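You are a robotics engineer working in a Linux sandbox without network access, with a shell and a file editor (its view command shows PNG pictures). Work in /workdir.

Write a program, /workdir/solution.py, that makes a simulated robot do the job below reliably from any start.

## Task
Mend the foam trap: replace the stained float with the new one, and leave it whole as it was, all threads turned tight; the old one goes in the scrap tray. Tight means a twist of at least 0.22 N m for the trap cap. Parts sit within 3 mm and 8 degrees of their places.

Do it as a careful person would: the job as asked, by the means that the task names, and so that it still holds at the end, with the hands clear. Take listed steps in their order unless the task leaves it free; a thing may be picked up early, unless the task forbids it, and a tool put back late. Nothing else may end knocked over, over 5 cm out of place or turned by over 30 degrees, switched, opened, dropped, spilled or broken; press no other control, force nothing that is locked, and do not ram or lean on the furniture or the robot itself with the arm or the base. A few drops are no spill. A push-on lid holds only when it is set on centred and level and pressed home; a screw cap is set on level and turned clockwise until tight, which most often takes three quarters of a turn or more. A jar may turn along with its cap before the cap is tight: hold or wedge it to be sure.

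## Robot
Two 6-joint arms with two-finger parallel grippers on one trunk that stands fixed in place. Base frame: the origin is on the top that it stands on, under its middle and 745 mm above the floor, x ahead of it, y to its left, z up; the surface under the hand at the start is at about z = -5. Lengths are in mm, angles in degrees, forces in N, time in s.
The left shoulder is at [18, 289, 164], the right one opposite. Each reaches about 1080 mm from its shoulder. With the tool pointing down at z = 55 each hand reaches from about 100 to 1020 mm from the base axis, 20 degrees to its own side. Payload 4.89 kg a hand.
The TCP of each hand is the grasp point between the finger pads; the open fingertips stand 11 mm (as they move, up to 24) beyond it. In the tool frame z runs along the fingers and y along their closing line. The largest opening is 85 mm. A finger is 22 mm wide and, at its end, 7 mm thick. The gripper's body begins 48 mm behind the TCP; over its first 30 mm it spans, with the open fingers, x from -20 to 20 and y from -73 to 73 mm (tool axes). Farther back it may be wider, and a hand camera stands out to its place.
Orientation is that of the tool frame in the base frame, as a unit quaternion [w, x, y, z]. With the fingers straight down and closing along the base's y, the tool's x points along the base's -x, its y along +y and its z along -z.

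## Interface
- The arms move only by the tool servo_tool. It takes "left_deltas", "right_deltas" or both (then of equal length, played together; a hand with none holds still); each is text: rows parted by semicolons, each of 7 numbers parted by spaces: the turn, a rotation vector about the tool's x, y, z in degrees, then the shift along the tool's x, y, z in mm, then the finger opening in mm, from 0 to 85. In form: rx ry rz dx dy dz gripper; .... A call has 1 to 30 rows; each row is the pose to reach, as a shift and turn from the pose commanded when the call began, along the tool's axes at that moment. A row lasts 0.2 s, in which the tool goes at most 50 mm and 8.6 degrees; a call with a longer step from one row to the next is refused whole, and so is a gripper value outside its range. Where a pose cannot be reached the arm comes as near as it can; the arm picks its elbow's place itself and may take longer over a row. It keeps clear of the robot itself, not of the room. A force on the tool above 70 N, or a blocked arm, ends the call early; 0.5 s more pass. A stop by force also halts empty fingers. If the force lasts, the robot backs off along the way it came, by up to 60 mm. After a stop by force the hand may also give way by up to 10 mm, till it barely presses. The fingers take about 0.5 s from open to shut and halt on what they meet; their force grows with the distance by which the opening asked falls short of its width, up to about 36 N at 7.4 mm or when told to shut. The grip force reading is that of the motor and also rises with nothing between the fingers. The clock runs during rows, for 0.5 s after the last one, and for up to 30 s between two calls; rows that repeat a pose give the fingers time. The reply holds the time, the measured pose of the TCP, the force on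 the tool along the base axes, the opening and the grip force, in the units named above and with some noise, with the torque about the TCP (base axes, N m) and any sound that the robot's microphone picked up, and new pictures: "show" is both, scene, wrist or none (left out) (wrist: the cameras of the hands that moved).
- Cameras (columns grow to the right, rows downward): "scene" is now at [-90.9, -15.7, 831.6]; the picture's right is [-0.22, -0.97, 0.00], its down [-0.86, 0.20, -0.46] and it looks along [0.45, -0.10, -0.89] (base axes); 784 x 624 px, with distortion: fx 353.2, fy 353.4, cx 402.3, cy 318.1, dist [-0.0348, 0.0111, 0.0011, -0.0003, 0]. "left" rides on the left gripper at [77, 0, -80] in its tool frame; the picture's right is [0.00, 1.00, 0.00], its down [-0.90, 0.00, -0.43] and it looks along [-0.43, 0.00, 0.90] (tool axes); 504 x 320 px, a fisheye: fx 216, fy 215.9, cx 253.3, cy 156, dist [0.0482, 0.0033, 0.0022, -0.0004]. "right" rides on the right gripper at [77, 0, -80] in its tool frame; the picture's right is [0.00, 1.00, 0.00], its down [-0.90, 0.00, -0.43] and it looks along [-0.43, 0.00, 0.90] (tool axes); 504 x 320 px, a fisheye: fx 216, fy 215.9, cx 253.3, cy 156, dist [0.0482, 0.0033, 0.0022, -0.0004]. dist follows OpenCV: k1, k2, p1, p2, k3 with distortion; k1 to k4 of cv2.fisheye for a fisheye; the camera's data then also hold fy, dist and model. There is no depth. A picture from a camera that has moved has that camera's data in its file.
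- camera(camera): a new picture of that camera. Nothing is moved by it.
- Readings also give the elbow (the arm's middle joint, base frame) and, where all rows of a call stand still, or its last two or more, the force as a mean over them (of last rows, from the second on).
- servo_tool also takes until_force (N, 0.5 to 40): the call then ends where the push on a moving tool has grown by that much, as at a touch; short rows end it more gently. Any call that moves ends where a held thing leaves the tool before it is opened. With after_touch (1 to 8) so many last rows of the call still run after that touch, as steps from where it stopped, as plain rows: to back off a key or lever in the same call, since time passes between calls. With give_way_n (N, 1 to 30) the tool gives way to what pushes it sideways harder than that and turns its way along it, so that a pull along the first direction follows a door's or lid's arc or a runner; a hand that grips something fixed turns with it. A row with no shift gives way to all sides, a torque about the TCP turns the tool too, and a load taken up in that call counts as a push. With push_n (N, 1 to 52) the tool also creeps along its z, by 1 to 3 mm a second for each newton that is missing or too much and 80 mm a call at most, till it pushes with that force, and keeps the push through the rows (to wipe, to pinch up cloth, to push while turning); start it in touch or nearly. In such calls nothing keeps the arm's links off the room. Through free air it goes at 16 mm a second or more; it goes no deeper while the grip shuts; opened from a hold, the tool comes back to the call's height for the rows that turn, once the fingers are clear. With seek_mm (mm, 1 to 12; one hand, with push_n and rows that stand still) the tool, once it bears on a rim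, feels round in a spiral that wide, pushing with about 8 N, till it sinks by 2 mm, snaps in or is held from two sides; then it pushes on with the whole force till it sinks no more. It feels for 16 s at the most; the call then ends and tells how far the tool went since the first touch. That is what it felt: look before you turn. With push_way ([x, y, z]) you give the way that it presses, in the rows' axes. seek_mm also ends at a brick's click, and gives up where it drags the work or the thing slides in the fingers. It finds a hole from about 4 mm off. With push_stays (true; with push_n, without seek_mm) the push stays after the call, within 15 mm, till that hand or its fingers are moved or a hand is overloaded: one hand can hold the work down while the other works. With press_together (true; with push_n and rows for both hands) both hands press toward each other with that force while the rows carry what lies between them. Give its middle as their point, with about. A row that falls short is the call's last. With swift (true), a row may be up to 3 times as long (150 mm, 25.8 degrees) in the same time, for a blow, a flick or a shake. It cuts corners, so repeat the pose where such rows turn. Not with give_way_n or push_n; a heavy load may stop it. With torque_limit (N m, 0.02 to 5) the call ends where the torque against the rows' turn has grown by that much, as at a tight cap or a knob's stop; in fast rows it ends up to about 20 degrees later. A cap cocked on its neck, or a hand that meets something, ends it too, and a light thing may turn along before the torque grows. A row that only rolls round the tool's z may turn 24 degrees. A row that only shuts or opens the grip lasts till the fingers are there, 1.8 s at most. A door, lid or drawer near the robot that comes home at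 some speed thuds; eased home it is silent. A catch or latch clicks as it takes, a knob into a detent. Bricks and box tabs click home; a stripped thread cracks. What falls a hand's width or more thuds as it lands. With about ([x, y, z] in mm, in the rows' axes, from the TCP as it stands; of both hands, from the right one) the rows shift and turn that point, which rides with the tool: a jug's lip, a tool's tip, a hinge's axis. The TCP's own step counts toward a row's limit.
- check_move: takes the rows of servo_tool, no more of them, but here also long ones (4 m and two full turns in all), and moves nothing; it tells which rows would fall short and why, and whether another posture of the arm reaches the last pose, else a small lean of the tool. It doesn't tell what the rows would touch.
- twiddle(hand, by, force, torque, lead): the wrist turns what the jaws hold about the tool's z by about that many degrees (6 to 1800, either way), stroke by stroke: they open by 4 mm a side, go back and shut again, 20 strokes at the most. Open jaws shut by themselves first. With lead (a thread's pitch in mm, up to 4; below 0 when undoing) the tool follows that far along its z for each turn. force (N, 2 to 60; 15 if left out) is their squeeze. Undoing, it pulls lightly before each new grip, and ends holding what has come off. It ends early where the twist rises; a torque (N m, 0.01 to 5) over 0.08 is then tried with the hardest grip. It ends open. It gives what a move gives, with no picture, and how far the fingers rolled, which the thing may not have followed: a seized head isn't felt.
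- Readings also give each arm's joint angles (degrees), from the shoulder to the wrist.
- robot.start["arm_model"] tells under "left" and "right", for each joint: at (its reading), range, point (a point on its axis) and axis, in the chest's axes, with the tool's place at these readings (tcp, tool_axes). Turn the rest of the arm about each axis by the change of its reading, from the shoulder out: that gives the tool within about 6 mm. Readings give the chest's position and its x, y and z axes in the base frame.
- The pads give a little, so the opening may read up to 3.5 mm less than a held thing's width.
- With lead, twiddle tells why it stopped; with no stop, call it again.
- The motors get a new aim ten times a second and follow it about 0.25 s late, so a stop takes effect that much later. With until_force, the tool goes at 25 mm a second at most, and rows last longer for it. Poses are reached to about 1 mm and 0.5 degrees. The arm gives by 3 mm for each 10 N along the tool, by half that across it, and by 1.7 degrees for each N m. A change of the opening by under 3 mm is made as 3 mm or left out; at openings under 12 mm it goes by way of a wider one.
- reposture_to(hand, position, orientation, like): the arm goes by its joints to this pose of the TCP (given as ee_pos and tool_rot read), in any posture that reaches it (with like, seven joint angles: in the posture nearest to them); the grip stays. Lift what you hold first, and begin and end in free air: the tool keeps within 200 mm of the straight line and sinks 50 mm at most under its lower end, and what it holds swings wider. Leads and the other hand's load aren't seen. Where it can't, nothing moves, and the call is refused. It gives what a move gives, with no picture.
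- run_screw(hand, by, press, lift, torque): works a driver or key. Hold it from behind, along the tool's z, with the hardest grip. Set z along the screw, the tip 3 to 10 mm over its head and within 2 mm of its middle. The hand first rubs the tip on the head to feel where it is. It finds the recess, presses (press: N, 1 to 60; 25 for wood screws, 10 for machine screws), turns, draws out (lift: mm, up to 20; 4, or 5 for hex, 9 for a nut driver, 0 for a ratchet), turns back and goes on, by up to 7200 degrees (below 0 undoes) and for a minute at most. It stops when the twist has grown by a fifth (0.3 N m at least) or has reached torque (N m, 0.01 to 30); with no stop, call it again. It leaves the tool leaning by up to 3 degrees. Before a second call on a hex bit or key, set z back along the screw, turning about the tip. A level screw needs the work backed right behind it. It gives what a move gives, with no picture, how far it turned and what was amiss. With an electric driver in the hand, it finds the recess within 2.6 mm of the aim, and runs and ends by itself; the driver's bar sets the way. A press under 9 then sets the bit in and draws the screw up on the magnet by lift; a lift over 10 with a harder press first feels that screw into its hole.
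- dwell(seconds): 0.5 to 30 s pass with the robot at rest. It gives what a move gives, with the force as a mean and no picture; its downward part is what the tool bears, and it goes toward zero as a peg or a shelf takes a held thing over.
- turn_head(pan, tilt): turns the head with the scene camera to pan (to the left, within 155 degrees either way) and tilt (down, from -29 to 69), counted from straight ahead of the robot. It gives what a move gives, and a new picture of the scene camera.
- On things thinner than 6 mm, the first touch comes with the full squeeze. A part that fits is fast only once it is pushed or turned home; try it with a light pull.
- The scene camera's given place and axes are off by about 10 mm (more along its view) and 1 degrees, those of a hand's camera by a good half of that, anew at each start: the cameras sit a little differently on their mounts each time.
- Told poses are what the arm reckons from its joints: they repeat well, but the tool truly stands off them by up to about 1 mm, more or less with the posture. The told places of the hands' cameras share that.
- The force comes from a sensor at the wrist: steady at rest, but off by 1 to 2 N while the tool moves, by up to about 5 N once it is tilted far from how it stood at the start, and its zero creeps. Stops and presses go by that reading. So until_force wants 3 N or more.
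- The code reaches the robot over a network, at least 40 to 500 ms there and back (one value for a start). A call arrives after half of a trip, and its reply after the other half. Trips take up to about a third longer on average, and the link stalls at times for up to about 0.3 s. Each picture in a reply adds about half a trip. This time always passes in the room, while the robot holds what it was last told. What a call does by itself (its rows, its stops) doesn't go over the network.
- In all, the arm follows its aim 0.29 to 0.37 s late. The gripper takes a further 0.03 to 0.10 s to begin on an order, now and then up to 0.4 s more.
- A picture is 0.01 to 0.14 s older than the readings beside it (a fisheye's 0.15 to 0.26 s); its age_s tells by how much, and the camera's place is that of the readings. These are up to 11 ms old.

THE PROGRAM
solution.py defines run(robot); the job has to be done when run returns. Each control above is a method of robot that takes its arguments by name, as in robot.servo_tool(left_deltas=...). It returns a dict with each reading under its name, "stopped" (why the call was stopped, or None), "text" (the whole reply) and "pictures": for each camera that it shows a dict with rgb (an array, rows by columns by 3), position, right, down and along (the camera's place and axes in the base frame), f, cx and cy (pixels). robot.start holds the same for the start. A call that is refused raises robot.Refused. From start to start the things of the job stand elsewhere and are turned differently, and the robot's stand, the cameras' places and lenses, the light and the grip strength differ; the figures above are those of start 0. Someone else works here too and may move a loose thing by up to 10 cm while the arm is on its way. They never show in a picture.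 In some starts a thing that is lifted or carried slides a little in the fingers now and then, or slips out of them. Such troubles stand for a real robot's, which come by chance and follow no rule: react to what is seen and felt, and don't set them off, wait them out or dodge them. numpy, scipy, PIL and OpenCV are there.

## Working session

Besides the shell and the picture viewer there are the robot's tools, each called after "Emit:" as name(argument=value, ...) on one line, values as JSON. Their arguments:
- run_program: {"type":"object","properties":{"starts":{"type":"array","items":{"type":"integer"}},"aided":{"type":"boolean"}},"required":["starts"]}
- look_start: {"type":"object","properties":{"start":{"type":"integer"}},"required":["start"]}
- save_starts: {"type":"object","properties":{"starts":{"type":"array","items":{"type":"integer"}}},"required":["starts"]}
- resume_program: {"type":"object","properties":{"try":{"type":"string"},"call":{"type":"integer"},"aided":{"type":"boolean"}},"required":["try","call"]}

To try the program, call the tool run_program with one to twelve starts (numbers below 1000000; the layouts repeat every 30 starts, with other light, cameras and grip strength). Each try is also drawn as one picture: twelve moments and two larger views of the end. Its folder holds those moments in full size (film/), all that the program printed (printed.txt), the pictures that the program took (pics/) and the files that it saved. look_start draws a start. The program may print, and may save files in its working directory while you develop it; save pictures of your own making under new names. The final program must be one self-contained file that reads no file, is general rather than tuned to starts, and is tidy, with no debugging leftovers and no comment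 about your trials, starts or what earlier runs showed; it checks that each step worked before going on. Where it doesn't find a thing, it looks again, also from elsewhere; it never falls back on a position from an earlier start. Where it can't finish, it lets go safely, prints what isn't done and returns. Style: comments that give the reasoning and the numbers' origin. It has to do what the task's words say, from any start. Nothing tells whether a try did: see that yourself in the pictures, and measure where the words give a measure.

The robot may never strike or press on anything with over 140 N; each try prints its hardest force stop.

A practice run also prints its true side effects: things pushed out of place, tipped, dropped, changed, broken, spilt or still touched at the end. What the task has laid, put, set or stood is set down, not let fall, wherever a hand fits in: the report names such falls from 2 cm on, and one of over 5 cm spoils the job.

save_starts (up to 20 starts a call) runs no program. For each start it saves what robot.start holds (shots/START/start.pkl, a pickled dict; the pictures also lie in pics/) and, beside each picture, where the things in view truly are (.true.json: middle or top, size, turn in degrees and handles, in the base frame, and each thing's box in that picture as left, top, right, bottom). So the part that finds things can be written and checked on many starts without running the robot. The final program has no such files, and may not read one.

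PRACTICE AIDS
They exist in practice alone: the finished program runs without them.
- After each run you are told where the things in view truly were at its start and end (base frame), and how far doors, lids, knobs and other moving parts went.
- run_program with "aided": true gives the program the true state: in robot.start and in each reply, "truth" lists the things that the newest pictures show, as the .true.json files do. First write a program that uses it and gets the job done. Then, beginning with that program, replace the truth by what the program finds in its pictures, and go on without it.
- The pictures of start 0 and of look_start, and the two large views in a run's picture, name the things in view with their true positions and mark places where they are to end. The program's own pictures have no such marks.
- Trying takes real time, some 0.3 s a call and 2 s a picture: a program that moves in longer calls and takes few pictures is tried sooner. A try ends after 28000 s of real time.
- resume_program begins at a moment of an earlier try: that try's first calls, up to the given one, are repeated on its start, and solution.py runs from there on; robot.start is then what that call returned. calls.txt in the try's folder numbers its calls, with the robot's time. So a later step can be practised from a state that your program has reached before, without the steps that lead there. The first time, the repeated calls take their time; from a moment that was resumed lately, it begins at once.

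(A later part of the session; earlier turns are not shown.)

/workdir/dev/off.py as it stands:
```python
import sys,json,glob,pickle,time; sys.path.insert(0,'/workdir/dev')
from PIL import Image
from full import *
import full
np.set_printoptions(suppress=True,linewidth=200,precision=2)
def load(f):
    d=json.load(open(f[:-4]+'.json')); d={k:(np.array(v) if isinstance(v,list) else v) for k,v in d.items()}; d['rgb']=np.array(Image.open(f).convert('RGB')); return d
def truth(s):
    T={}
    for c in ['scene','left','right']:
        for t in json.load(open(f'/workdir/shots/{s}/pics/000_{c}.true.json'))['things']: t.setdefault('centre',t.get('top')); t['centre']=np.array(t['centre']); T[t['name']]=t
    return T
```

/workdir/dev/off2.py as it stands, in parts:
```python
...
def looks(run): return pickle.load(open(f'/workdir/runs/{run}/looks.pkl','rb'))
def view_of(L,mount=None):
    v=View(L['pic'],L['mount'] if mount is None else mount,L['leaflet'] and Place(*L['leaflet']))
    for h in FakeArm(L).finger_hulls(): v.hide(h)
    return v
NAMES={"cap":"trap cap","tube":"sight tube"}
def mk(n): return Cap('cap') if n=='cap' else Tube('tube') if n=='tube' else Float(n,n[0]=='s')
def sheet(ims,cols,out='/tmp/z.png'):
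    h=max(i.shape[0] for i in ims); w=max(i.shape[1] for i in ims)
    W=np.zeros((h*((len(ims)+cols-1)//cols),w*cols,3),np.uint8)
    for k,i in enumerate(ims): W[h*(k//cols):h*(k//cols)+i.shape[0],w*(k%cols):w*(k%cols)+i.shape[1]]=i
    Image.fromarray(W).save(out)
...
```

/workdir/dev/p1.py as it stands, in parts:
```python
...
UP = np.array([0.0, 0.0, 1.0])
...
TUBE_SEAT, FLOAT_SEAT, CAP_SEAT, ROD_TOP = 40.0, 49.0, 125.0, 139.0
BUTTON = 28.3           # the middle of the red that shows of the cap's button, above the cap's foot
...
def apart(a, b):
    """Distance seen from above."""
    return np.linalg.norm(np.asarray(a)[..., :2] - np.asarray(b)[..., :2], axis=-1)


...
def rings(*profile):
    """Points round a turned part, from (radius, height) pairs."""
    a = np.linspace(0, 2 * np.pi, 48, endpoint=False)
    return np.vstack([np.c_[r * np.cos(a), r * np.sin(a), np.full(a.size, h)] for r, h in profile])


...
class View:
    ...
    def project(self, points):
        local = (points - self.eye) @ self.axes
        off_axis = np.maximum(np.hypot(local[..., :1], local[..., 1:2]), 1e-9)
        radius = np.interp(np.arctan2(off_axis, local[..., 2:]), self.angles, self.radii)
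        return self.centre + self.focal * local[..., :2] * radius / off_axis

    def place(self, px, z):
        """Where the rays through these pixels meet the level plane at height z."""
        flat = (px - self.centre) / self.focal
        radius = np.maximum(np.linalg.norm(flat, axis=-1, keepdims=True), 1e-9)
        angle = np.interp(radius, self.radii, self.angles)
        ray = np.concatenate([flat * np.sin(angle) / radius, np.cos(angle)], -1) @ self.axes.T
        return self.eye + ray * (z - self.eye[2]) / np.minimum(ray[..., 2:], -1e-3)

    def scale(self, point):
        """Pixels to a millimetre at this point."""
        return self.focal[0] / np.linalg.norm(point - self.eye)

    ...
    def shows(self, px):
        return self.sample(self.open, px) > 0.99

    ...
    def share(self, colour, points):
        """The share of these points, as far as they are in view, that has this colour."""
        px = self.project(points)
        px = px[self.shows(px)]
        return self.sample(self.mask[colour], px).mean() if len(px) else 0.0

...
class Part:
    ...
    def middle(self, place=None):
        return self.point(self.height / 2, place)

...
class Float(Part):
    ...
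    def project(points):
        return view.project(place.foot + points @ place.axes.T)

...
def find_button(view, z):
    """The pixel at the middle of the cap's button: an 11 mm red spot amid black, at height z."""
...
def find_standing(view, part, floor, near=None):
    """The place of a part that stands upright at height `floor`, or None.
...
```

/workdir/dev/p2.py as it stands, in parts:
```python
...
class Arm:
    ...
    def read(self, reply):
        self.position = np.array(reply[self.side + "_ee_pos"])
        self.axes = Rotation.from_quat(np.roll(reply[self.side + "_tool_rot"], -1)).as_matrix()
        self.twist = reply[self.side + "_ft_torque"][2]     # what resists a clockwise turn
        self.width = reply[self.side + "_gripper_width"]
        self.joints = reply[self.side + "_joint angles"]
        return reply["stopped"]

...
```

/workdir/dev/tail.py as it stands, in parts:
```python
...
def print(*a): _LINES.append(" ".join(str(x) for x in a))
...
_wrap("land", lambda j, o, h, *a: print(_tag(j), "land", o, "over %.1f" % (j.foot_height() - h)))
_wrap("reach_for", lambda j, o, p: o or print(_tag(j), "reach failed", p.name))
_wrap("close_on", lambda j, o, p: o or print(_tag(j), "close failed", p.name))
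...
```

Emit:
run_program(starts=[31,36,40,41,42,43,44,45], aided=true)

```text
start 31: the program crashed; ended at 58 s after 42 calls; force stops 0; side effects: none; picture: runs/022_start31/film.png
truly, at the start (base frame, mm): new float middle [104.0, 90.0, 8.0], turned 140.0 degrees; sight tube middle [234.0, 43.0, 76.0], turned -96.0 degrees; trap cap middle [234.0, 43.0, 131.0], turned -96.0 degrees; stained float middle [234.0, 43.0, 57.0], turned -96.0 degrees; scrap tray top [228.0, -123.0, -5.0], turned -97.0 degrees; leaflet middle [480.0, 101.0, 124.0], turned -103.0 degrees
truly, at the end (base frame, mm): new float middle [104.0, 90.0, 8.0], turned 140.0 degrees; sight tube middle [234.0, 43.0, 76.0], turned -96.0 degrees; trap cap middle [234.0, 43.0, 131.0], turned -96.0 degrees; stained float middle [234.0, 43.0, 57.0], turned -96.0 degrees; scrap tray top [228.0, -123.0, -5.0], turned -97.0 degrees; scrap tray middle [228.0, -123.0, 2.0], turned -97.0 degrees; leaflet middle [480.0, 101.0, 124.0], turned -103.0 degrees

Traceback (most recent call last):
  File "solution.py", line 1417, in run
    try: _run(_Spy(robot))
         ~~~~^^^^^^^^^^^^^
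  File "solution.py", line 1354, in run
    step()
    ~~~~^^
  File "solution.py", line 700, in <lambda>
    ("taking the cap off", lambda: self.bring(self.cap, self.lay_aside, self.is_aside)),
                                   ~~~~~~~~~~^^^^^^^^^^^^^^^^^^^^^^^^^^^^^^^^^^^^^^^^^
  File "solution.py", line 711, in bring
    self.pick(part)
    ~~~~~~~~~^^^^^^
  File "solution.py", line 1045, in pick
    if self.reach_for(part, tried) and self.close_on(part):
       ~~~~~~~~~~~~~~^^^^^^^^^^^^^
  File "solution.py", line 1391, in new
    out = old(self, *a, **k); after(self, out, *a); return out
                              ~~~~~^^^^^^^^^^^^^^^
TypeError: <lambda>() takes 3 positional arguments but 4 were given

start 36: the program crashed; ended at 54 s after 36 calls; force stops 0; side effects: none; picture: runs/022_start36/film.png
truly, at the start (base frame, mm): new float middle [288.0, 117.0, 14.0], turned 90.0 degrees; sight tube middle [198.0, 0.0, 83.0], turned -92.0 degrees; trap cap middle [198.0, 0.0, 137.0], turned -92.0 degrees; stained float middle [198.0, 0.0, 63.0], turned -92.0 degrees; scrap tray top [131.0, -174.0, 2.0], turned -80.0 degrees; leaflet middle [526.0, 9.0, 130.0], turned -106.0 degrees
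truly, at the end (base frame, mm): new float middle [288.0, 117.0, 14.0], turned 90.0 degrees; sight tube middle [198.0, 0.0, 83.0], turned -92.0 degrees; trap cap middle [198.0, 0.0, 137.0], turned -92.0 degrees; stained float middle [198.0, 0.0, 63.0], turned -92.0 degrees; scrap tray top [131.0, -174.0, 2.0], turned -80.0 degrees; scrap tray middle [131.0, -174.0, 9.0], turned -80.0 degrees; leaflet middle [526.0, 9.0, 130.0], turned -106.0 degrees

Traceback (most recent call last):
  File "solution.py", line 1417, in run
    try: _run(_Spy(robot))
         ~~~~^^^^^^^^^^^^^
  File "solution.py", line 1354, in run
    step()
    ~~~~^^
  File "solution.py", line 700, in <lambda>
    ("taking the cap off", lambda: self.bring(self.cap, self.lay_aside, self.is_aside)),
                                   ~~~~~~~~~~^^^^^^^^^^^^^^^^^^^^^^^^^^^^^^^^^^^^^^^^^
  File "solution.py", line 711, in bring
    self.pick(part)
    ~~~~~~~~~^^^^^^
  File "solution.py", line 1045, in pick
    if self.reach_for(part, tried) and self.close_on(part):
       ~~~~~~~~~~~~~~^^^^^^^^^^^^^
  File "solution.py", line 1391, in new
    out = old(self, *a, **k); after(self, out, *a); return out
                              ~~~~~^^^^^^^^^^^^^^^
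TypeError: <lambda>() takes 3 positional arguments but 4 were given

start 40: the program crashed; ended at 58 s after 42 calls; force stops 0; side effects: none; picture: runs/022_start40/film.png
truly, at the start (base frame, mm): new float middle [323.0, 220.0, 16.0], turned -12.0 degrees; sight tube middle [283.0, -30.0, 84.0], turned -93.0 degrees; trap cap middle [283.0, -30.0, 139.0], turned -93.0 degrees; stained float middle [283.0, -30.0, 65.0], turned -93.0 degrees; scrap tray top [348.0, -198.0, 3.0], turned -63.0 degrees; leaflet middle [573.0, -134.0, 132.0], turned -87.0 degrees; scrap tray middle [348.0, -198.0, 10.0], turned -63.0 degrees
truly, at the end (base frame, mm): new float middle [323.0, 220.0, 16.0], turned -12.0 degrees; sight tube middle [283.0, -30.0, 84.0], turned -93.0 degrees; trap cap middle [283.0, -30.0, 139.0], turned -93.0 degrees; stained float middle [283.0, -30.0, 65.0], turned -93.0 degrees; scrap tray top [348.0, -198.0, 3.0], turned -63.0 degrees; scrap tray middle [348.0, -198.0, 10.0], turned -63.0 degrees; leaflet middle [573.0, -134.0, 132.0], turned -87.0 degrees

Traceback (most recent call last):
  File "solution.py", line 1417, in run
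    try: _run(_Spy(robot))
         ~~~~^^^^^^^^^^^^^
  File "solution.py", line 1354, in run
    step()
    ~~~~^^
  File "solution.py", line 700, in <lambda>
    ("taking the cap off", lambda: self.bring(self.cap, self.lay_aside, self.is_aside)),
                                   ~~~~~~~~~~^^^^^^^^^^^^^^^^^^^^^^^^^^^^^^^^^^^^^^^^^
  File "solution.py", line 711, in bring
    self.pick(part)
    ~~~~~~~~~^^^^^^
  File "solution.py", line 1045, in pick
    if self.reach_for(part, tried) and self.close_on(part):
       ~~~~~~~~~~~~~~^^^^^^^^^^^^^
  File "solution.py", line 1391, in new
    out = old(self, *a, **k); after(self, out, *a); return out
                              ~~~~~^^^^^^^^^^^^^^^
TypeError: <lambda>() takes 3 positional arguments but 4 were given

start 41: the program crashed; ended at 58 s after 39 calls; force stops 0; side effects: none; picture: runs/022_start41/film.png
truly, at the start (base frame, mm): new float middle [137.0, 129.0, 10.0], turned 145.0 degrees; sight tube middle [222.0, -56.0, 79.0], turned -94.0 degrees; trap cap middle [222.0, -56.0, 133.0], turned -94.0 degrees; stained float middle [222.0, -56.0, 59.0], turned -94.0 degrees; scrap tray top [180.0, -295.0, -2.0], turned -117.0 degrees; leaflet middle [524.0, -34.0, 126.0], turned -76.0 degrees; beer line spares box middle [598.0, -553.0, 39.0], turned -87.0 degrees
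truly, at the end (base frame, mm): new float middle [137.0, 129.0, 10.0], turned 145.0 degrees; sight tube middle [222.0, -56.0, 79.0], turned -94.0 degrees; trap cap middle [222.0, -56.0, 133.0], turned -94.0 degrees; stained float middle [222.0, -56.0, 59.0], turned -94.0 degrees; scrap tray top [180.0, -295.0, -2.0], turned -117.0 degrees; scrap tray middle [180.0, -295.0, 5.0], turned -117.0 degrees; leaflet middle [524.0, -34.0, 126.0], turned -76.0 degrees

Traceback (most recent call last):
  File "solution.py", line 1417, in run
    try: _run(_Spy(robot))
         ~~~~^^^^^^^^^^^^^
  File "solution.py", line 1354, in run
    step()
    ~~~~^^
  File "solution.py", line 700, in <lambda>
    ("taking the cap off", lambda: self.bring(self.cap, self.lay_aside, self.is_aside)),
                                   ~~~~~~~~~~^^^^^^^^^^^^^^^^^^^^^^^^^^^^^^^^^^^^^^^^^
  File "solution.py", line 711, in bring
    self.pick(part)
    ~~~~~~~~~^^^^^^
  File "solution.py", line 1045, in pick
    if self.reach_for(part, tried) and self.close_on(part):
       ~~~~~~~~~~~~~~^^^^^^^^^^^^^
  File "solution.py", line 1391, in new
    out = old(self, *a, **k); after(self, out, *a); return out
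                              ~~~~~^^^^^^^^^^^^^^^
TypeError: <lambda>() takes 3 positional arguments but 4 were given

start 42: the program crashed; ended at 59 s after 39 calls; force stops 0; side effects: none; picture: runs/022_start42/film.png
truly, at the start (base frame, mm): new float middle [181.0, 0.0, 13.0], turned 34.0 degrees; sight tube middle [259.0, 14.0, 81.0], turned -91.0 degrees; trap cap middle [259.0, 14.0, 136.0], turned -91.0 degrees; stained float middle [259.0, 14.0, 62.0], turned -91.0 degrees; scrap tray top [272.0, -178.0, 0.0], turned -80.0 degrees; beer line spares box middle [657.0, -465.0, 41.0], turned -84.0 degrees; leaflet middle [565.0, 65.0, 129.0], turned -80.0 degrees
truly, at the end (base frame, mm): new float middle [181.0, 0.0, 13.0], turned 34.0 degrees; sight tube middle [259.0, 14.0, 81.0], turned -91.0 degrees; trap cap middle [259.0, 14.0, 136.0], turned -91.0 degrees; stained float middle [259.0, 14.0, 62.0], turned -91.0 degrees; scrap tray top [272.0, -178.0, 0.0], turned -80.0 degrees; scrap tray middle [272.0, -178.0, 7.0], turned -80.0 degrees; leaflet middle [565.0, 65.0, 129.0], turned -80.0 degrees

Traceback (most recent call last):
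  File "solution.py", line 1417, in run
    try: _run(_Spy(robot))
         ~~~~^^^^^^^^^^^^^
  File "solution.py", line 1354, in run
    step()
    ~~~~^^
  File "solution.py", line 700, in <lambda>
    ("taking the cap off", lambda: self.bring(self.cap, self.lay_aside, self.is_aside)),
                                   ~~~~~~~~~~^^^^^^^^^^^^^^^^^^^^^^^^^^^^^^^^^^^^^^^^^
  File "solution.py", line 711, in bring
    self.pick(part)
    ~~~~~~~~~^^^^^^
  File "solution.py", line 1045, in pick
    if self.reach_for(part, tried) and self.close_on(part):
       ~~~~~~~~~~~~~~^^^^^^^^^^^^^
  File "solution.py", line 1391, in new
    out = old(self, *a, **k); after(self, out, *a); return out
                              ~~~~~^^^^^^^^^^^^^^^
TypeError: <lambda>() takes 3 positional arguments but 4 were given

start 43: the program crashed; ended at 55 s after 40 calls; force stops 0; side effects: none; picture: runs/022_start43/film.png
truly, at the start (base frame, mm): new float middle [387.0, -80.0, 11.0], turned 29.0 degrees; sight tube middle [284.0, 20.0, 79.0], turned -88.0 degrees; trap cap middle [284.0, 20.0, 134.0], turned -88.0 degrees; stained float middle [284.0, 20.0, 60.0], turned -88.0 degrees; scrap tray top [357.0, -195.0, -2.0], turned -101.0 degrees; beer line spares box middle [708.0, -438.0, 39.0], turned -81.0 degrees; leaflet middle [616.0, -44.0, 127.0], turned -101.0 degrees
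truly, at the end (base frame, mm): new float middle [387.0, -80.0, 11.0], turned 29.0 degrees; sight tube middle [284.0, 20.0, 79.0], turned -88.0 degrees; trap cap middle [284.0, 20.0, 134.0], turned -88.0 degrees; stained float middle [284.0, 20.0, 60.0], turned -88.0 degrees; scrap tray top [357.0, -195.0, -2.0], turned -101.0 degrees; scrap tray middle [357.0, -195.0, 5.0], turned -101.0 degrees; leaflet middle [616.0, -44.0, 127.0], turned -101.0 degrees

Traceback (most recent call last):
  File "solution.py", line 1417, in run
    try: _run(_Spy(robot))
         ~~~~^^^^^^^^^^^^^
  File "solution.py", line 1354, in run
    step()
    ~~~~^^
  File "solution.py", line 700, in <lambda>
    ("taking the cap off", lambda: self.bring(self.cap, self.lay_aside, self.is_aside)),
                                   ~~~~~~~~~~^^^^^^^^^^^^^^^^^^^^^^^^^^^^^^^^^^^^^^^^^
  File "solution.py", line 711, in bring
    self.pick(part)
    ~~~~~~~~~^^^^^^
  File "solution.py", line 1045, in pick
    if self.reach_for(part, tried) and self.close_on(part):
       ~~~~~~~~~~~~~~^^^^^^^^^^^^^
  File "solution.py", line 1391, in new
    out = old(self, *a, **k); after(self, out, *a); return out
                              ~~~~~^^^^^^^^^^^^^^^
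TypeError: <lambda>() takes 3 positional arguments but 4 were given

start 44: the program ran to its end; ended at 49 s after 34 calls; force stops 0; side effects: none; picture: runs/022_start44/film.png
truly, at the start (base frame, mm): new float middle [130.0, 158.0, 16.0], turned -111.0 degrees; sight tube middle [150.0, 17.0, 84.0], turned -84.0 degrees; trap cap middle [150.0, 17.0, 139.0], turned -84.0 degrees; stained float middle [150.0, 17.0, 65.0], turned -84.0 degrees; scrap tray top [165.0, -133.0, 3.0], turned -83.0 degrees; scrap tray middle [165.0, -133.0, 10.0], turned -83.0 degrees; leaflet middle [594.0, 295.0, 150.0], turned 44.0 degrees; beer line spares box middle [604.0, -411.0, 44.0], turned -77.0 degrees
truly, at the end (base frame, mm): new float middle [130.0, 158.0, 16.0], turned -111.0 degrees; sight tube middle [150.0, 17.0, 84.0], turned -84.0 degrees; trap cap middle [150.0, 17.0, 139.0], turned -84.0 degrees; stained float middle [150.0, 17.0, 65.0], turned -84.0 degrees; scrap tray top [165.0, -133.0, 3.0], turned -83.0 degrees; leaflet middle [533.0, 361.0, 75.0], turned 39.0 degrees
Stopped: the pictures of the cap's button don't agree. Not done: finding the trap, the tray and the new float; taking the cap off; taking the tube off; scrapping the stained float; putting the new float on the rod; putting the tube back; screwing the cap on tight.

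start 45: the program crashed; ended at 69 s after 39 calls; force stops 0; side effects: none; picture: runs/022_start45/film.png
truly, at the start (base frame, mm): new float middle [241.0, -83.0, 8.0], turned 135.0 degrees; sight tube middle [178.0, 74.0, 77.0], turned -95.0 degrees; trap cap middle [178.0, 74.0, 131.0], turned -95.0 degrees; stained float middle [178.0, 74.0, 57.0], turned -95.0 degrees; scrap tray top [118.0, -176.0, -4.0], turned -119.0 degrees; leaflet middle [428.0, 83.0, 124.0], turned -87.0 degrees; beer line spares box middle [545.0, -430.0, 37.0], turned -88.0 degrees
truly, at the end (base frame, mm): new float middle [241.0, -83.0, 8.0], turned 135.0 degrees; sight tube middle [178.0, 74.0, 77.0], turned -95.0 degrees; trap cap middle [178.0, 74.0, 131.0], turned -95.0 degrees; stained float middle [178.0, 74.0, 57.0], turned -95.0 degrees; scrap tray top [118.0, -176.0, -4.0], turned -119.0 degrees; leaflet middle [428.0, 83.0, 124.0], turned -87.0 degrees; scrap tray middle [118.0, -176.0, 3.0], turned -119.0 degrees

Traceback (most recent call last):
  File "solution.py", line 1417, in run
    try: _run(_Spy(robot))
         ~~~~^^^^^^^^^^^^^
  File "solution.py", line 1354, in run
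    step()
    ~~~~^^
  File "solution.py", line 700, in <lambda>
    ("taking the cap off", lambda: self.bring(self.cap, self.lay_aside, self.is_aside)),
                                   ~~~~~~~~~~^^^^^^^^^^^^^^^^^^^^^^^^^^^^^^^^^^^^^^^^^
  File "solution.py", line 711, in bring
    self.pick(part)
    ~~~~~~~~~^^^^^^
  File "solution.py", line 1045, in pick
    if self.reach_for(part, tried) and self.close_on(part):
       ~~~~~~~~~~~~~~^^^^^^^^^^^^^
  File "solution.py", line 1391, in new
    out = old(self, *a, **k); after(self, out, *a); return out
                              ~~~~~^^^^^^^^^^^^^^^
TypeError: <lambda>() takes 3 positional arguments but 4 were given
```

```bash
cd /workdir && sed -i 's/_wrap("reach_for", lambda j, o, p: /_wrap("reach_for", lambda j, o, p, *a: /' dev/tail.py && cat > /tmp/a.py <<'E'
exec(open('/workdir/dev/off2.py').read())
L=looks('022_start44'); ims=[]
for i,l in enumerate(L):
    v=view_of(l); px=find_button(v,l['trap'][2]+CAP_SEAT+BUTTON) if l['trap'] is not None else None
    print(i,l['pos'],l['trap'],px, None if px is None else v.place(px,153), l['leaflet'] and l['leaflet'][0])
    im=np.array(v.picture['rgb'],np.uint8).copy()
    if px is not None: cv2.circle(im,tuple(px.astype(int)),14,(0,255,255),1)
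    ims.append(cv2.resize(im,None,fx=0.7,fy=0.7,interpolation=cv2.INTER_AREA))
sheet(ims,3)
E
python3 /tmp/a.py; ls runs/022_start44/pics | head -3
```

```text
0 [674.7 417.  285.2] [673.62 418.49  -5.  ] [243.56 136.85] [666.37 409.08 153.  ] [678.  32.  -5.]
1 [753.1 461.8 230.6] [673.62 418.49  -5.  ] None None [678.  32.  -5.]
2 [596.8 372.2 230.1] [673.62 418.49  -5.  ] [345.54 160.89] [666.1  408.25 153.  ] [678.  32.  -5.]
3 [712.6 352.1 210.7] [673.62 418.49  -5.  ] [235.84  67.37] [666.79 408.25 153.  ] [678.  32.  -5.]
4 [675.6 417.  186.8] [673.62 418.49  -5.  ] None None [678.  32.  -5.]
5 [674.9 417.5 190.3] [673.62 418.49  -5.  ] [247.75 198.4 ] [664.72 417.66 153.  ] [678.  32.  -5.]
6 [675.2 417.2 186.2] [673.62 418.49  -5.  ] None None [678.  32.  -5.]
7 [675.4 417.4 191. ] [673.62 418.49  -5.  ] [242.15 177.13] [667.59 413.4  153.  ] [678.  32.  -5.]
8 [675.2 417.4 191.7] [673.62 418.49  -5.  ] [259.88 232.29] [671.59 403.45 153.  ] [678.  32.  -5.]
9 [674.8 417.  185.8] [673.62 418.49  -5.  ] [277.55 200.93] [674.21 400.   153.  ] [678.  32.  -5.]
000_left.json
000_left.png
000_right.json
```

View /tmp/z.png

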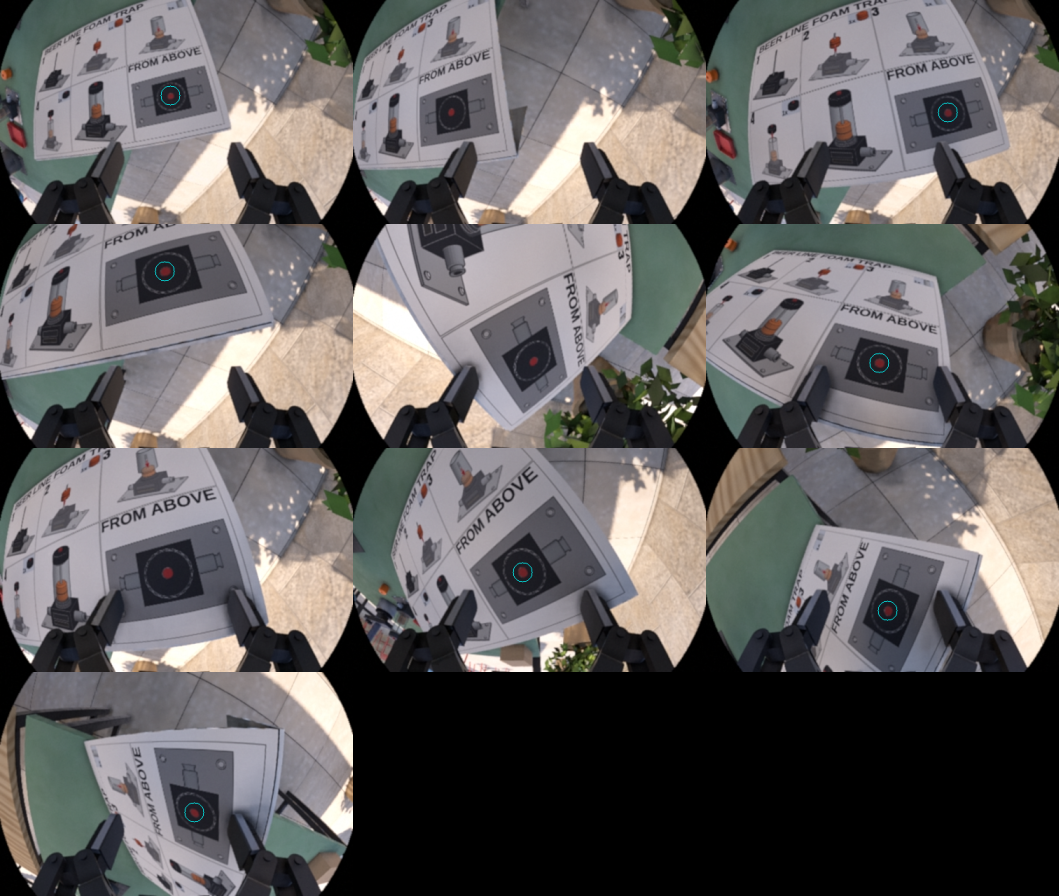

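```bash
cd /workdir && ls runs/022_start44/pics runs/020_start14/pics | grep scene.png; cat > /tmp/a.py <<'E'
exec(open('/workdir/dev/off2.py').read())
ims=[np.array(Image.open(f).convert('RGB')) for r in ('022_start44','020_start14') for f in sorted(glob.glob(f'/workdir/runs/{r}/pics/*scene.png'))]
ims+=[np.array(Image.open(sorted(glob.glob(f'/workdir/runs/{r}/film/*'))[-1]).convert('RGB')) for r in ('022_start44','020_start14')]
sheet([cv2.resize(i,(520,414),interpolation=cv2.INTER_AREA) for i in [ims[k] for k in (0,1,4,2,3,5)]],3)
for s in range(40):
    T=truth(s); t=T.get('leaflet')
    if t and (t['tilt']>0 or abs(t['yaw']+90)>20): print(s,t)
    if not t: print(s,'none')
E
python3 /tmp/a.py; ls runs/022_start44/film; head -1 runs/020_start14/log.txt
```

```text
000_scene.png
004_scene.png
000_scene.png
004_scene.png
5 none
14 {'name': 'leaflet', 'centre': array([457., 215., 123.]), 'size': [420.0, 193.0, 265.0], 'yaw': -66.0, 'tilt': 0, 'foot_top_z': [-9.0, 256.0], 'box': [293, 9, 513, 241]}
00_0s.png
01_5s.png
02_5s.png
03_11s.png
04_18s.png
05_24s.png
06_24s.png
07_31s.png
08_38s.png
09_44s.png
10_44s.png
11_49s.png
[28 39s pic7] survey trap [150.2  17.3  -9.9] mount [-3.4 -2.9  4.1 -1.  -0.  -0.6] tray [ 166.1 -134.2   -9.9] new [129.9 157.4  -9.9] leaflet [370.  172.   -9.9] ERR [ 0.2  0.3 -0.4]
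```

View /tmp/z.png

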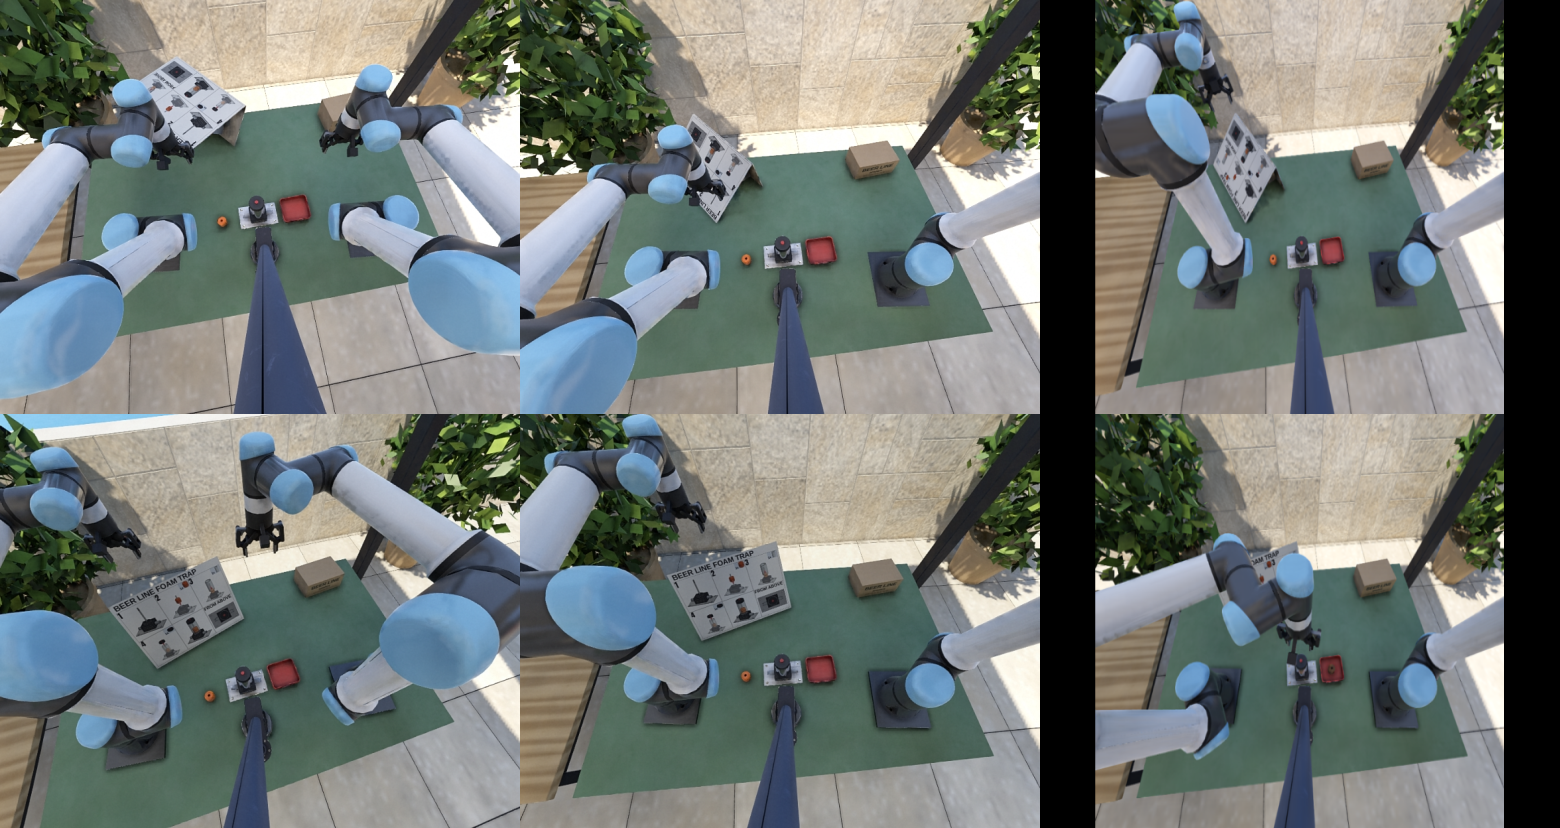

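Emit:
save_starts(starts=[40,41,42,43,44,45,46,47,48,49,50,51,52,53,54,55,56,57,58,59])

```text
shots/40: start.pkl, pics/000_scene.true.json, pics/000_right.true.json, pics/000_left.true.json
shots/41: start.pkl, pics/000_scene.true.json, pics/000_right.true.json, pics/000_left.true.json
shots/42: start.pkl, pics/000_scene.true.json, pics/000_right.true.json, pics/000_left.true.json
shots/43: start.pkl, pics/000_scene.true.json, pics/000_right.true.json, pics/000_left.true.json
shots/44: start.pkl, pics/000_scene.true.json, pics/000_right.true.json, pics/000_left.true.json
shots/45: start.pkl, pics/000_scene.true.json, pics/000_right.true.json, pics/000_left.true.json
shots/46: start.pkl, pics/000_scene.true.json, pics/000_right.true.json, pics/000_left.true.json
shots/47: start.pkl, pics/000_scene.true.json, pics/000_right.true.json, pics/000_left.true.json
shots/48: start.pkl, pics/000_scene.true.json, pics/000_right.true.json, pics/000_left.true.json
shots/49: start.pkl, pics/000_scene.true.json, pics/000_right.true.json, pics/000_left.true.json
shots/50: start.pkl, pics/000_scene.true.json, pics/000_right.true.json, pics/000_left.true.json
shots/51: start.pkl, pics/000_scene.true.json, pics/000_right.true.json, pics/000_left.true.json
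shots/52: start.pkl, pics/000_scene.true.json, pics/000_right.true.json, pics/000_left.true.json
shots/53: start.pkl, pics/000_scene.true.json, pics/000_right.true.json, pics/000_left.true.json
shots/54: start.pkl, pics/000_scene.true.json, pics/000_right.true.json, pics/000_left.true.json
shots/55: start.pkl, pics/000_scene.true.json, pics/000_right.true.json, pics/000_left.true.json
shots/56: start.pkl, pics/000_scene.true.json, pics/000_right.true.json, pics/000_left.true.json
shots/57: start.pkl, pics/000_scene.true.json, pics/000_right.true.json, pics/000_left.true.json
shots/58: start.pkl, pics/000_scene.true.json, pics/000_right.true.json, pics/000_left.true.json
shots/59: start.pkl, pics/000_scene.true.json, pics/000_right.true.json, pics/000_left.true.json
```

Emit:
save_starts(starts=[60,61,62,63,64,65,66,67,68,69,70,71,72,73,74,75,76,77,78,79])

```text
shots/60: start.pkl, pics/000_scene.true.json, pics/000_right.true.json, pics/000_left.true.json
shots/61: start.pkl, pics/000_scene.true.json, pics/000_right.true.json, pics/000_left.true.json
shots/62: start.pkl, pics/000_scene.true.json, pics/000_right.true.json, pics/000_left.true.json
shots/63: start.pkl, pics/000_scene.true.json, pics/000_right.true.json, pics/000_left.true.json
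shots/64: start.pkl, pics/000_scene.true.json, pics/000_right.true.json, pics/000_left.true.json
shots/65: start.pkl, pics/000_scene.true.json, pics/000_right.true.json, pics/000_left.true.json
shots/66: start.pkl, pics/000_scene.true.json, pics/000_right.true.json, pics/000_left.true.json
shots/67: start.pkl, pics/000_scene.true.json, pics/000_right.true.json, pics/000_left.true.json
shots/68: start.pkl, pics/000_scene.true.json, pics/000_right.true.json, pics/000_left.true.json
shots/69: start.pkl, pics/000_scene.true.json, pics/000_right.true.json, pics/000_left.true.json
shots/70: start.pkl, pics/000_scene.true.json, pics/000_right.true.json, pics/000_left.true.json
shots/71: start.pkl, pics/000_scene.true.json, pics/000_right.true.json, pics/000_left.true.json
shots/72: start.pkl, pics/000_scene.true.json, pics/000_right.true.json, pics/000_left.true.json
shots/73: start.pkl, pics/000_scene.true.json, pics/000_right.true.json, pics/000_left.true.json
shots/74: start.pkl, pics/000_scene.true.json, pics/000_right.true.json, pics/000_left.true.json
shots/75: start.pkl, pics/000_scene.true.json, pics/000_right.true.json, pics/000_left.true.json
shots/76: start.pkl, pics/000_scene.true.json, pics/000_right.true.json, pics/000_left.true.json
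shots/77: start.pkl, pics/000_scene.true.json, pics/000_right.true.json, pics/000_left.true.json
shots/78: start.pkl, pics/000_scene.true.json, pics/000_right.true.json, pics/000_left.true.json
shots/79: start.pkl, pics/000_scene.true.json, pics/000_right.true.json, pics/000_left.true.json
```

Emit:
save_starts(starts=[80,81,82,83,84,85,86,87,88,89,90,91,92,93,94,95,96,97,98,99])

```text
shots/80: start.pkl, pics/000_scene.true.json, pics/000_right.true.json, pics/000_left.true.json
shots/81: start.pkl, pics/000_scene.true.json, pics/000_right.true.json, pics/000_left.true.json
shots/82: start.pkl, pics/000_scene.true.json, pics/000_right.true.json, pics/000_left.true.json
shots/83: start.pkl, pics/000_scene.true.json, pics/000_right.true.json, pics/000_left.true.json
shots/84: start.pkl, pics/000_scene.true.json, pics/000_right.true.json, pics/000_left.true.json
shots/85: start.pkl, pics/000_scene.true.json, pics/000_right.true.json, pics/000_left.true.json
shots/86: start.pkl, pics/000_scene.true.json, pics/000_right.true.json, pics/000_left.true.json
shots/87: start.pkl, pics/000_scene.true.json, pics/000_right.true.json, pics/000_left.true.json
shots/88: start.pkl, pics/000_scene.true.json, pics/000_right.true.json, pics/000_left.true.json
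shots/89: start.pkl, pics/000_scene.true.json, pics/000_right.true.json, pics/000_left.true.json
shots/90: start.pkl, pics/000_scene.true.json, pics/000_right.true.json, pics/000_left.true.json
shots/91: start.pkl, pics/000_scene.true.json, pics/000_right.true.json, pics/000_left.true.json
shots/92: start.pkl, pics/000_scene.true.json, pics/000_right.true.json, pics/000_left.true.json
shots/93: start.pkl, pics/000_scene.true.json, pics/000_right.true.json, pics/000_left.true.json
shots/94: start.pkl, pics/000_scene.true.json, pics/000_right.true.json, pics/000_left.true.json
shots/95: start.pkl, pics/000_scene.true.json, pics/000_right.true.json, pics/000_left.true.json
shots/96: start.pkl, pics/000_scene.true.json, pics/000_right.true.json, pics/000_left.true.json
shots/97: start.pkl, pics/000_scene.true.json, pics/000_right.true.json, pics/000_left.true.json
shots/98: start.pkl, pics/000_scene.true.json, pics/000_right.true.json, pics/000_left.true.json
shots/99: start.pkl, pics/000_scene.true.json, pics/000_right.true.json, pics/000_left.true.json
```

```bash
cd /workdir && cat > /tmp/a.py <<'E'
exec(open('/workdir/dev/off2.py').read())
P=[]
for s in range(100):
    T=truth(s); t=T.get('leaflet'); st=pickle.load(open(f'/workdir/shots/{s}/start.pkl','rb'))
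    P.append(st['left_ee_pos']+st['right_ee_pos']+[st['left_joint angles'][0],st['right_joint angles'][0],st['left_joint angles'][6]])
    t0=truth(s%30).get('leaflet')
    if t and t0 and (t['tilt']>0 or apart(t['centre'],t0['centre'])>3): print(s,t['centre'],t['yaw'],t['tilt'],'was',t0['centre'],t0['yaw'],st['left_ee_pos'],st['right_ee_pos'],st['left_ft_force'],st['right_ft_force'])
P=np.array(P); print(P.min(0),P.max(0)); print(np.sort(P[:,2])[:10],np.sort(P[:,5])[:10])
E
python3 /tmp/a.py
```

```text
44 [594. 295. 150.] 44.0 59 was [457. 215. 123.] -66.0 [322.1, 289.0, 162.0] [327.2, -285.4, 168.4] [-0.1, 0.0, -0.4] [0.2, -0.3, -0.2]
74 [469. 196. 124.] -49.0 0 was [457. 215. 123.] -66.0 [498.2, 258.0, 425.7] [653.1, -282.2, 271.6] [0.0, 0.0, 0.0] [-0.2, 0.2, 0.0]
[ 322.1  -68.3  162.   327.2 -583.7  168.4  -36.5  -41.   -36.5] [627.5 591.6 435.1 653.1  44.6 436.6  37.9  41.2  37.9]
[162.  321.5 325.5 326.7 331.2 331.9 332.  332.9 334.4 335.8] [168.4 271.6 322.7 326.9 329.7 332.1 332.3 333.8 334.2 334.5]
```

```bash
cd /workdir && cat > /tmp/a.py <<'E'
exec(open('/workdir/dev/off2.py').read())
from multiprocessing import Pool
def sh(v,p):
    r=p+rings((38,0),(55,0)); return v.share('mat',r)+v.share('red',r)
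def job(run):
    out=[]
    for i,l in enumerate(looks(run)):
        v=view_of(l); v.leaflet=None
        for n,h in (('trap cap',14),('sight tube',45),('new float',0),('stained float',0)):
            t=l['truth'].get(n)
            if t and NAMES.get(l['held'],l['held'])!=n:
                p=np.array(t['centre'])+h*UP
                if v.shows(v.project(p[None]))[0]: out.append(('real',n,sh(v,p),run,i))
        real=[np.array(t['centre']) for n,t in l['truth'].items() if n in('trap cap','new float','stained float')]
        for n,floor in (('cap',0),('cap',125),('new float',0),('stained float',0)):
            part=mk(n); pl=find_standing(v,part,l['table']+floor)
            if pl:
                p=part.middle(pl) if n!='cap' else pl.foot+28*UP
                if all(np.linalg.norm(v.project(p)-v.project(q))>25*v.scale(q) for q in real): out.append(('false',n+str(floor),sh(v,p),run,i))
    return out
runs=[r.split('/')[-1] for r in sorted(glob.glob('/workdir/runs/02[01]_*'))]+['022_start44']
with Pool(8) as P: R=sum(P.map(job,runs),[])
for n in ('trap cap','sight tube','new float','stained float'):
    x=sorted((round(r[2],2),r[3][-5:],r[4]) for r in R if r[0]=='real' and r[1]==n); print(n,len(x),[(float(a),b,c) for a,b,c in x[:10]])
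x=sorted(((float(round(r[2],2)),r[1],r[3][-5:],r[4]) for r in R if r[0]=='false'),reverse=True); print(len(x),x[:14])
E
nproc; timeout 560 python3 /tmp/a.py
```

```text
2
trap cap 679 [(0.36000001430511475, 'art17', 2), (0.36000001430511475, 'art31', 2), (0.3799999952316284, 'art21', 2), (0.38999998569488525, 'art16', 39), (0.4000000059604645, 'art17', 42), (0.4000000059604645, 'art26', 39), (0.4099999964237213, 'art21', 38), (0.4099999964237213, 'art22', 39), (0.41999998688697815, 'art19', 2), (0.41999998688697815, 'art19', 40)]
sight tube 620 [(0.28999999165534973, 'art21', 31), (0.30000001192092896, 'art28', 41), (0.3499999940395355, 'art14', 7), (0.3700000047683716, 'art14', 38), (0.3799999952316284, 'art18', 35), (0.38999998569488525, 'art15', 16), (0.38999998569488525, 'art20', 8), (0.38999998569488525, 'art23', 10), (0.38999998569488525, 'art33', 36), (0.38999998569488525, 'tart4', 35)]
new float 719 [(0.0, 'art34', 4), (0.10999999940395355, 'art17', 42), (0.10999999940395355, 'art29', 39), (0.12999999523162842, 'art23', 45), (0.12999999523162842, 'art26', 39), (0.14000000059604645, 'art15', 40), (0.14000000059604645, 'art21', 38), (0.14000000059604645, 'art32', 38), (0.14000000059604645, 'art35', 42), (0.14000000059604645, 'art38', 39)]
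stained float 629 [(0.019999999552965164, 'art33', 35), (0.029999999329447746, 'art22', 34), (0.11999999731779099, 'art38', 35), (0.12999999523162842, 'art38', 29), (0.14000000059604645, 'art33', 2), (0.14000000059604645, 'art38', 2), (0.15000000596046448, 'art24', 2), (0.15000000596046448, 'art34', 2), (0.1599999964237213, 'art14', 4), (0.1599999964237213, 'art29', 9)]
231 [(0.5299999713897705, 'cap125', 'art44', 9), (0.17000000178813934, 'cap0', 'art16', 8), (0.10999999940395355, 'cap0', 'art17', 39), (0.10999999940395355, 'cap0', 'art16', 36), (0.10999999940395355, 'cap0', 'art16', 31), (0.09000000357627869, 'cap0', 'art17', 9), (0.07999999821186066, 'cap0', 'art17', 1), (0.07000000029802322, 'cap0', 'art35', 1), (0.07000000029802322, 'cap0', 'art21', 35), (0.07000000029802322, 'cap0', 'art21', 9), (0.07000000029802322, 'cap0', 'art21', 1), (0.07000000029802322, 'cap0', 'art20', 18), (0.07000000029802322, 'cap0', 'art20', 1), (0.05999999865889549, 'cap0', 'art21', 24)]
```

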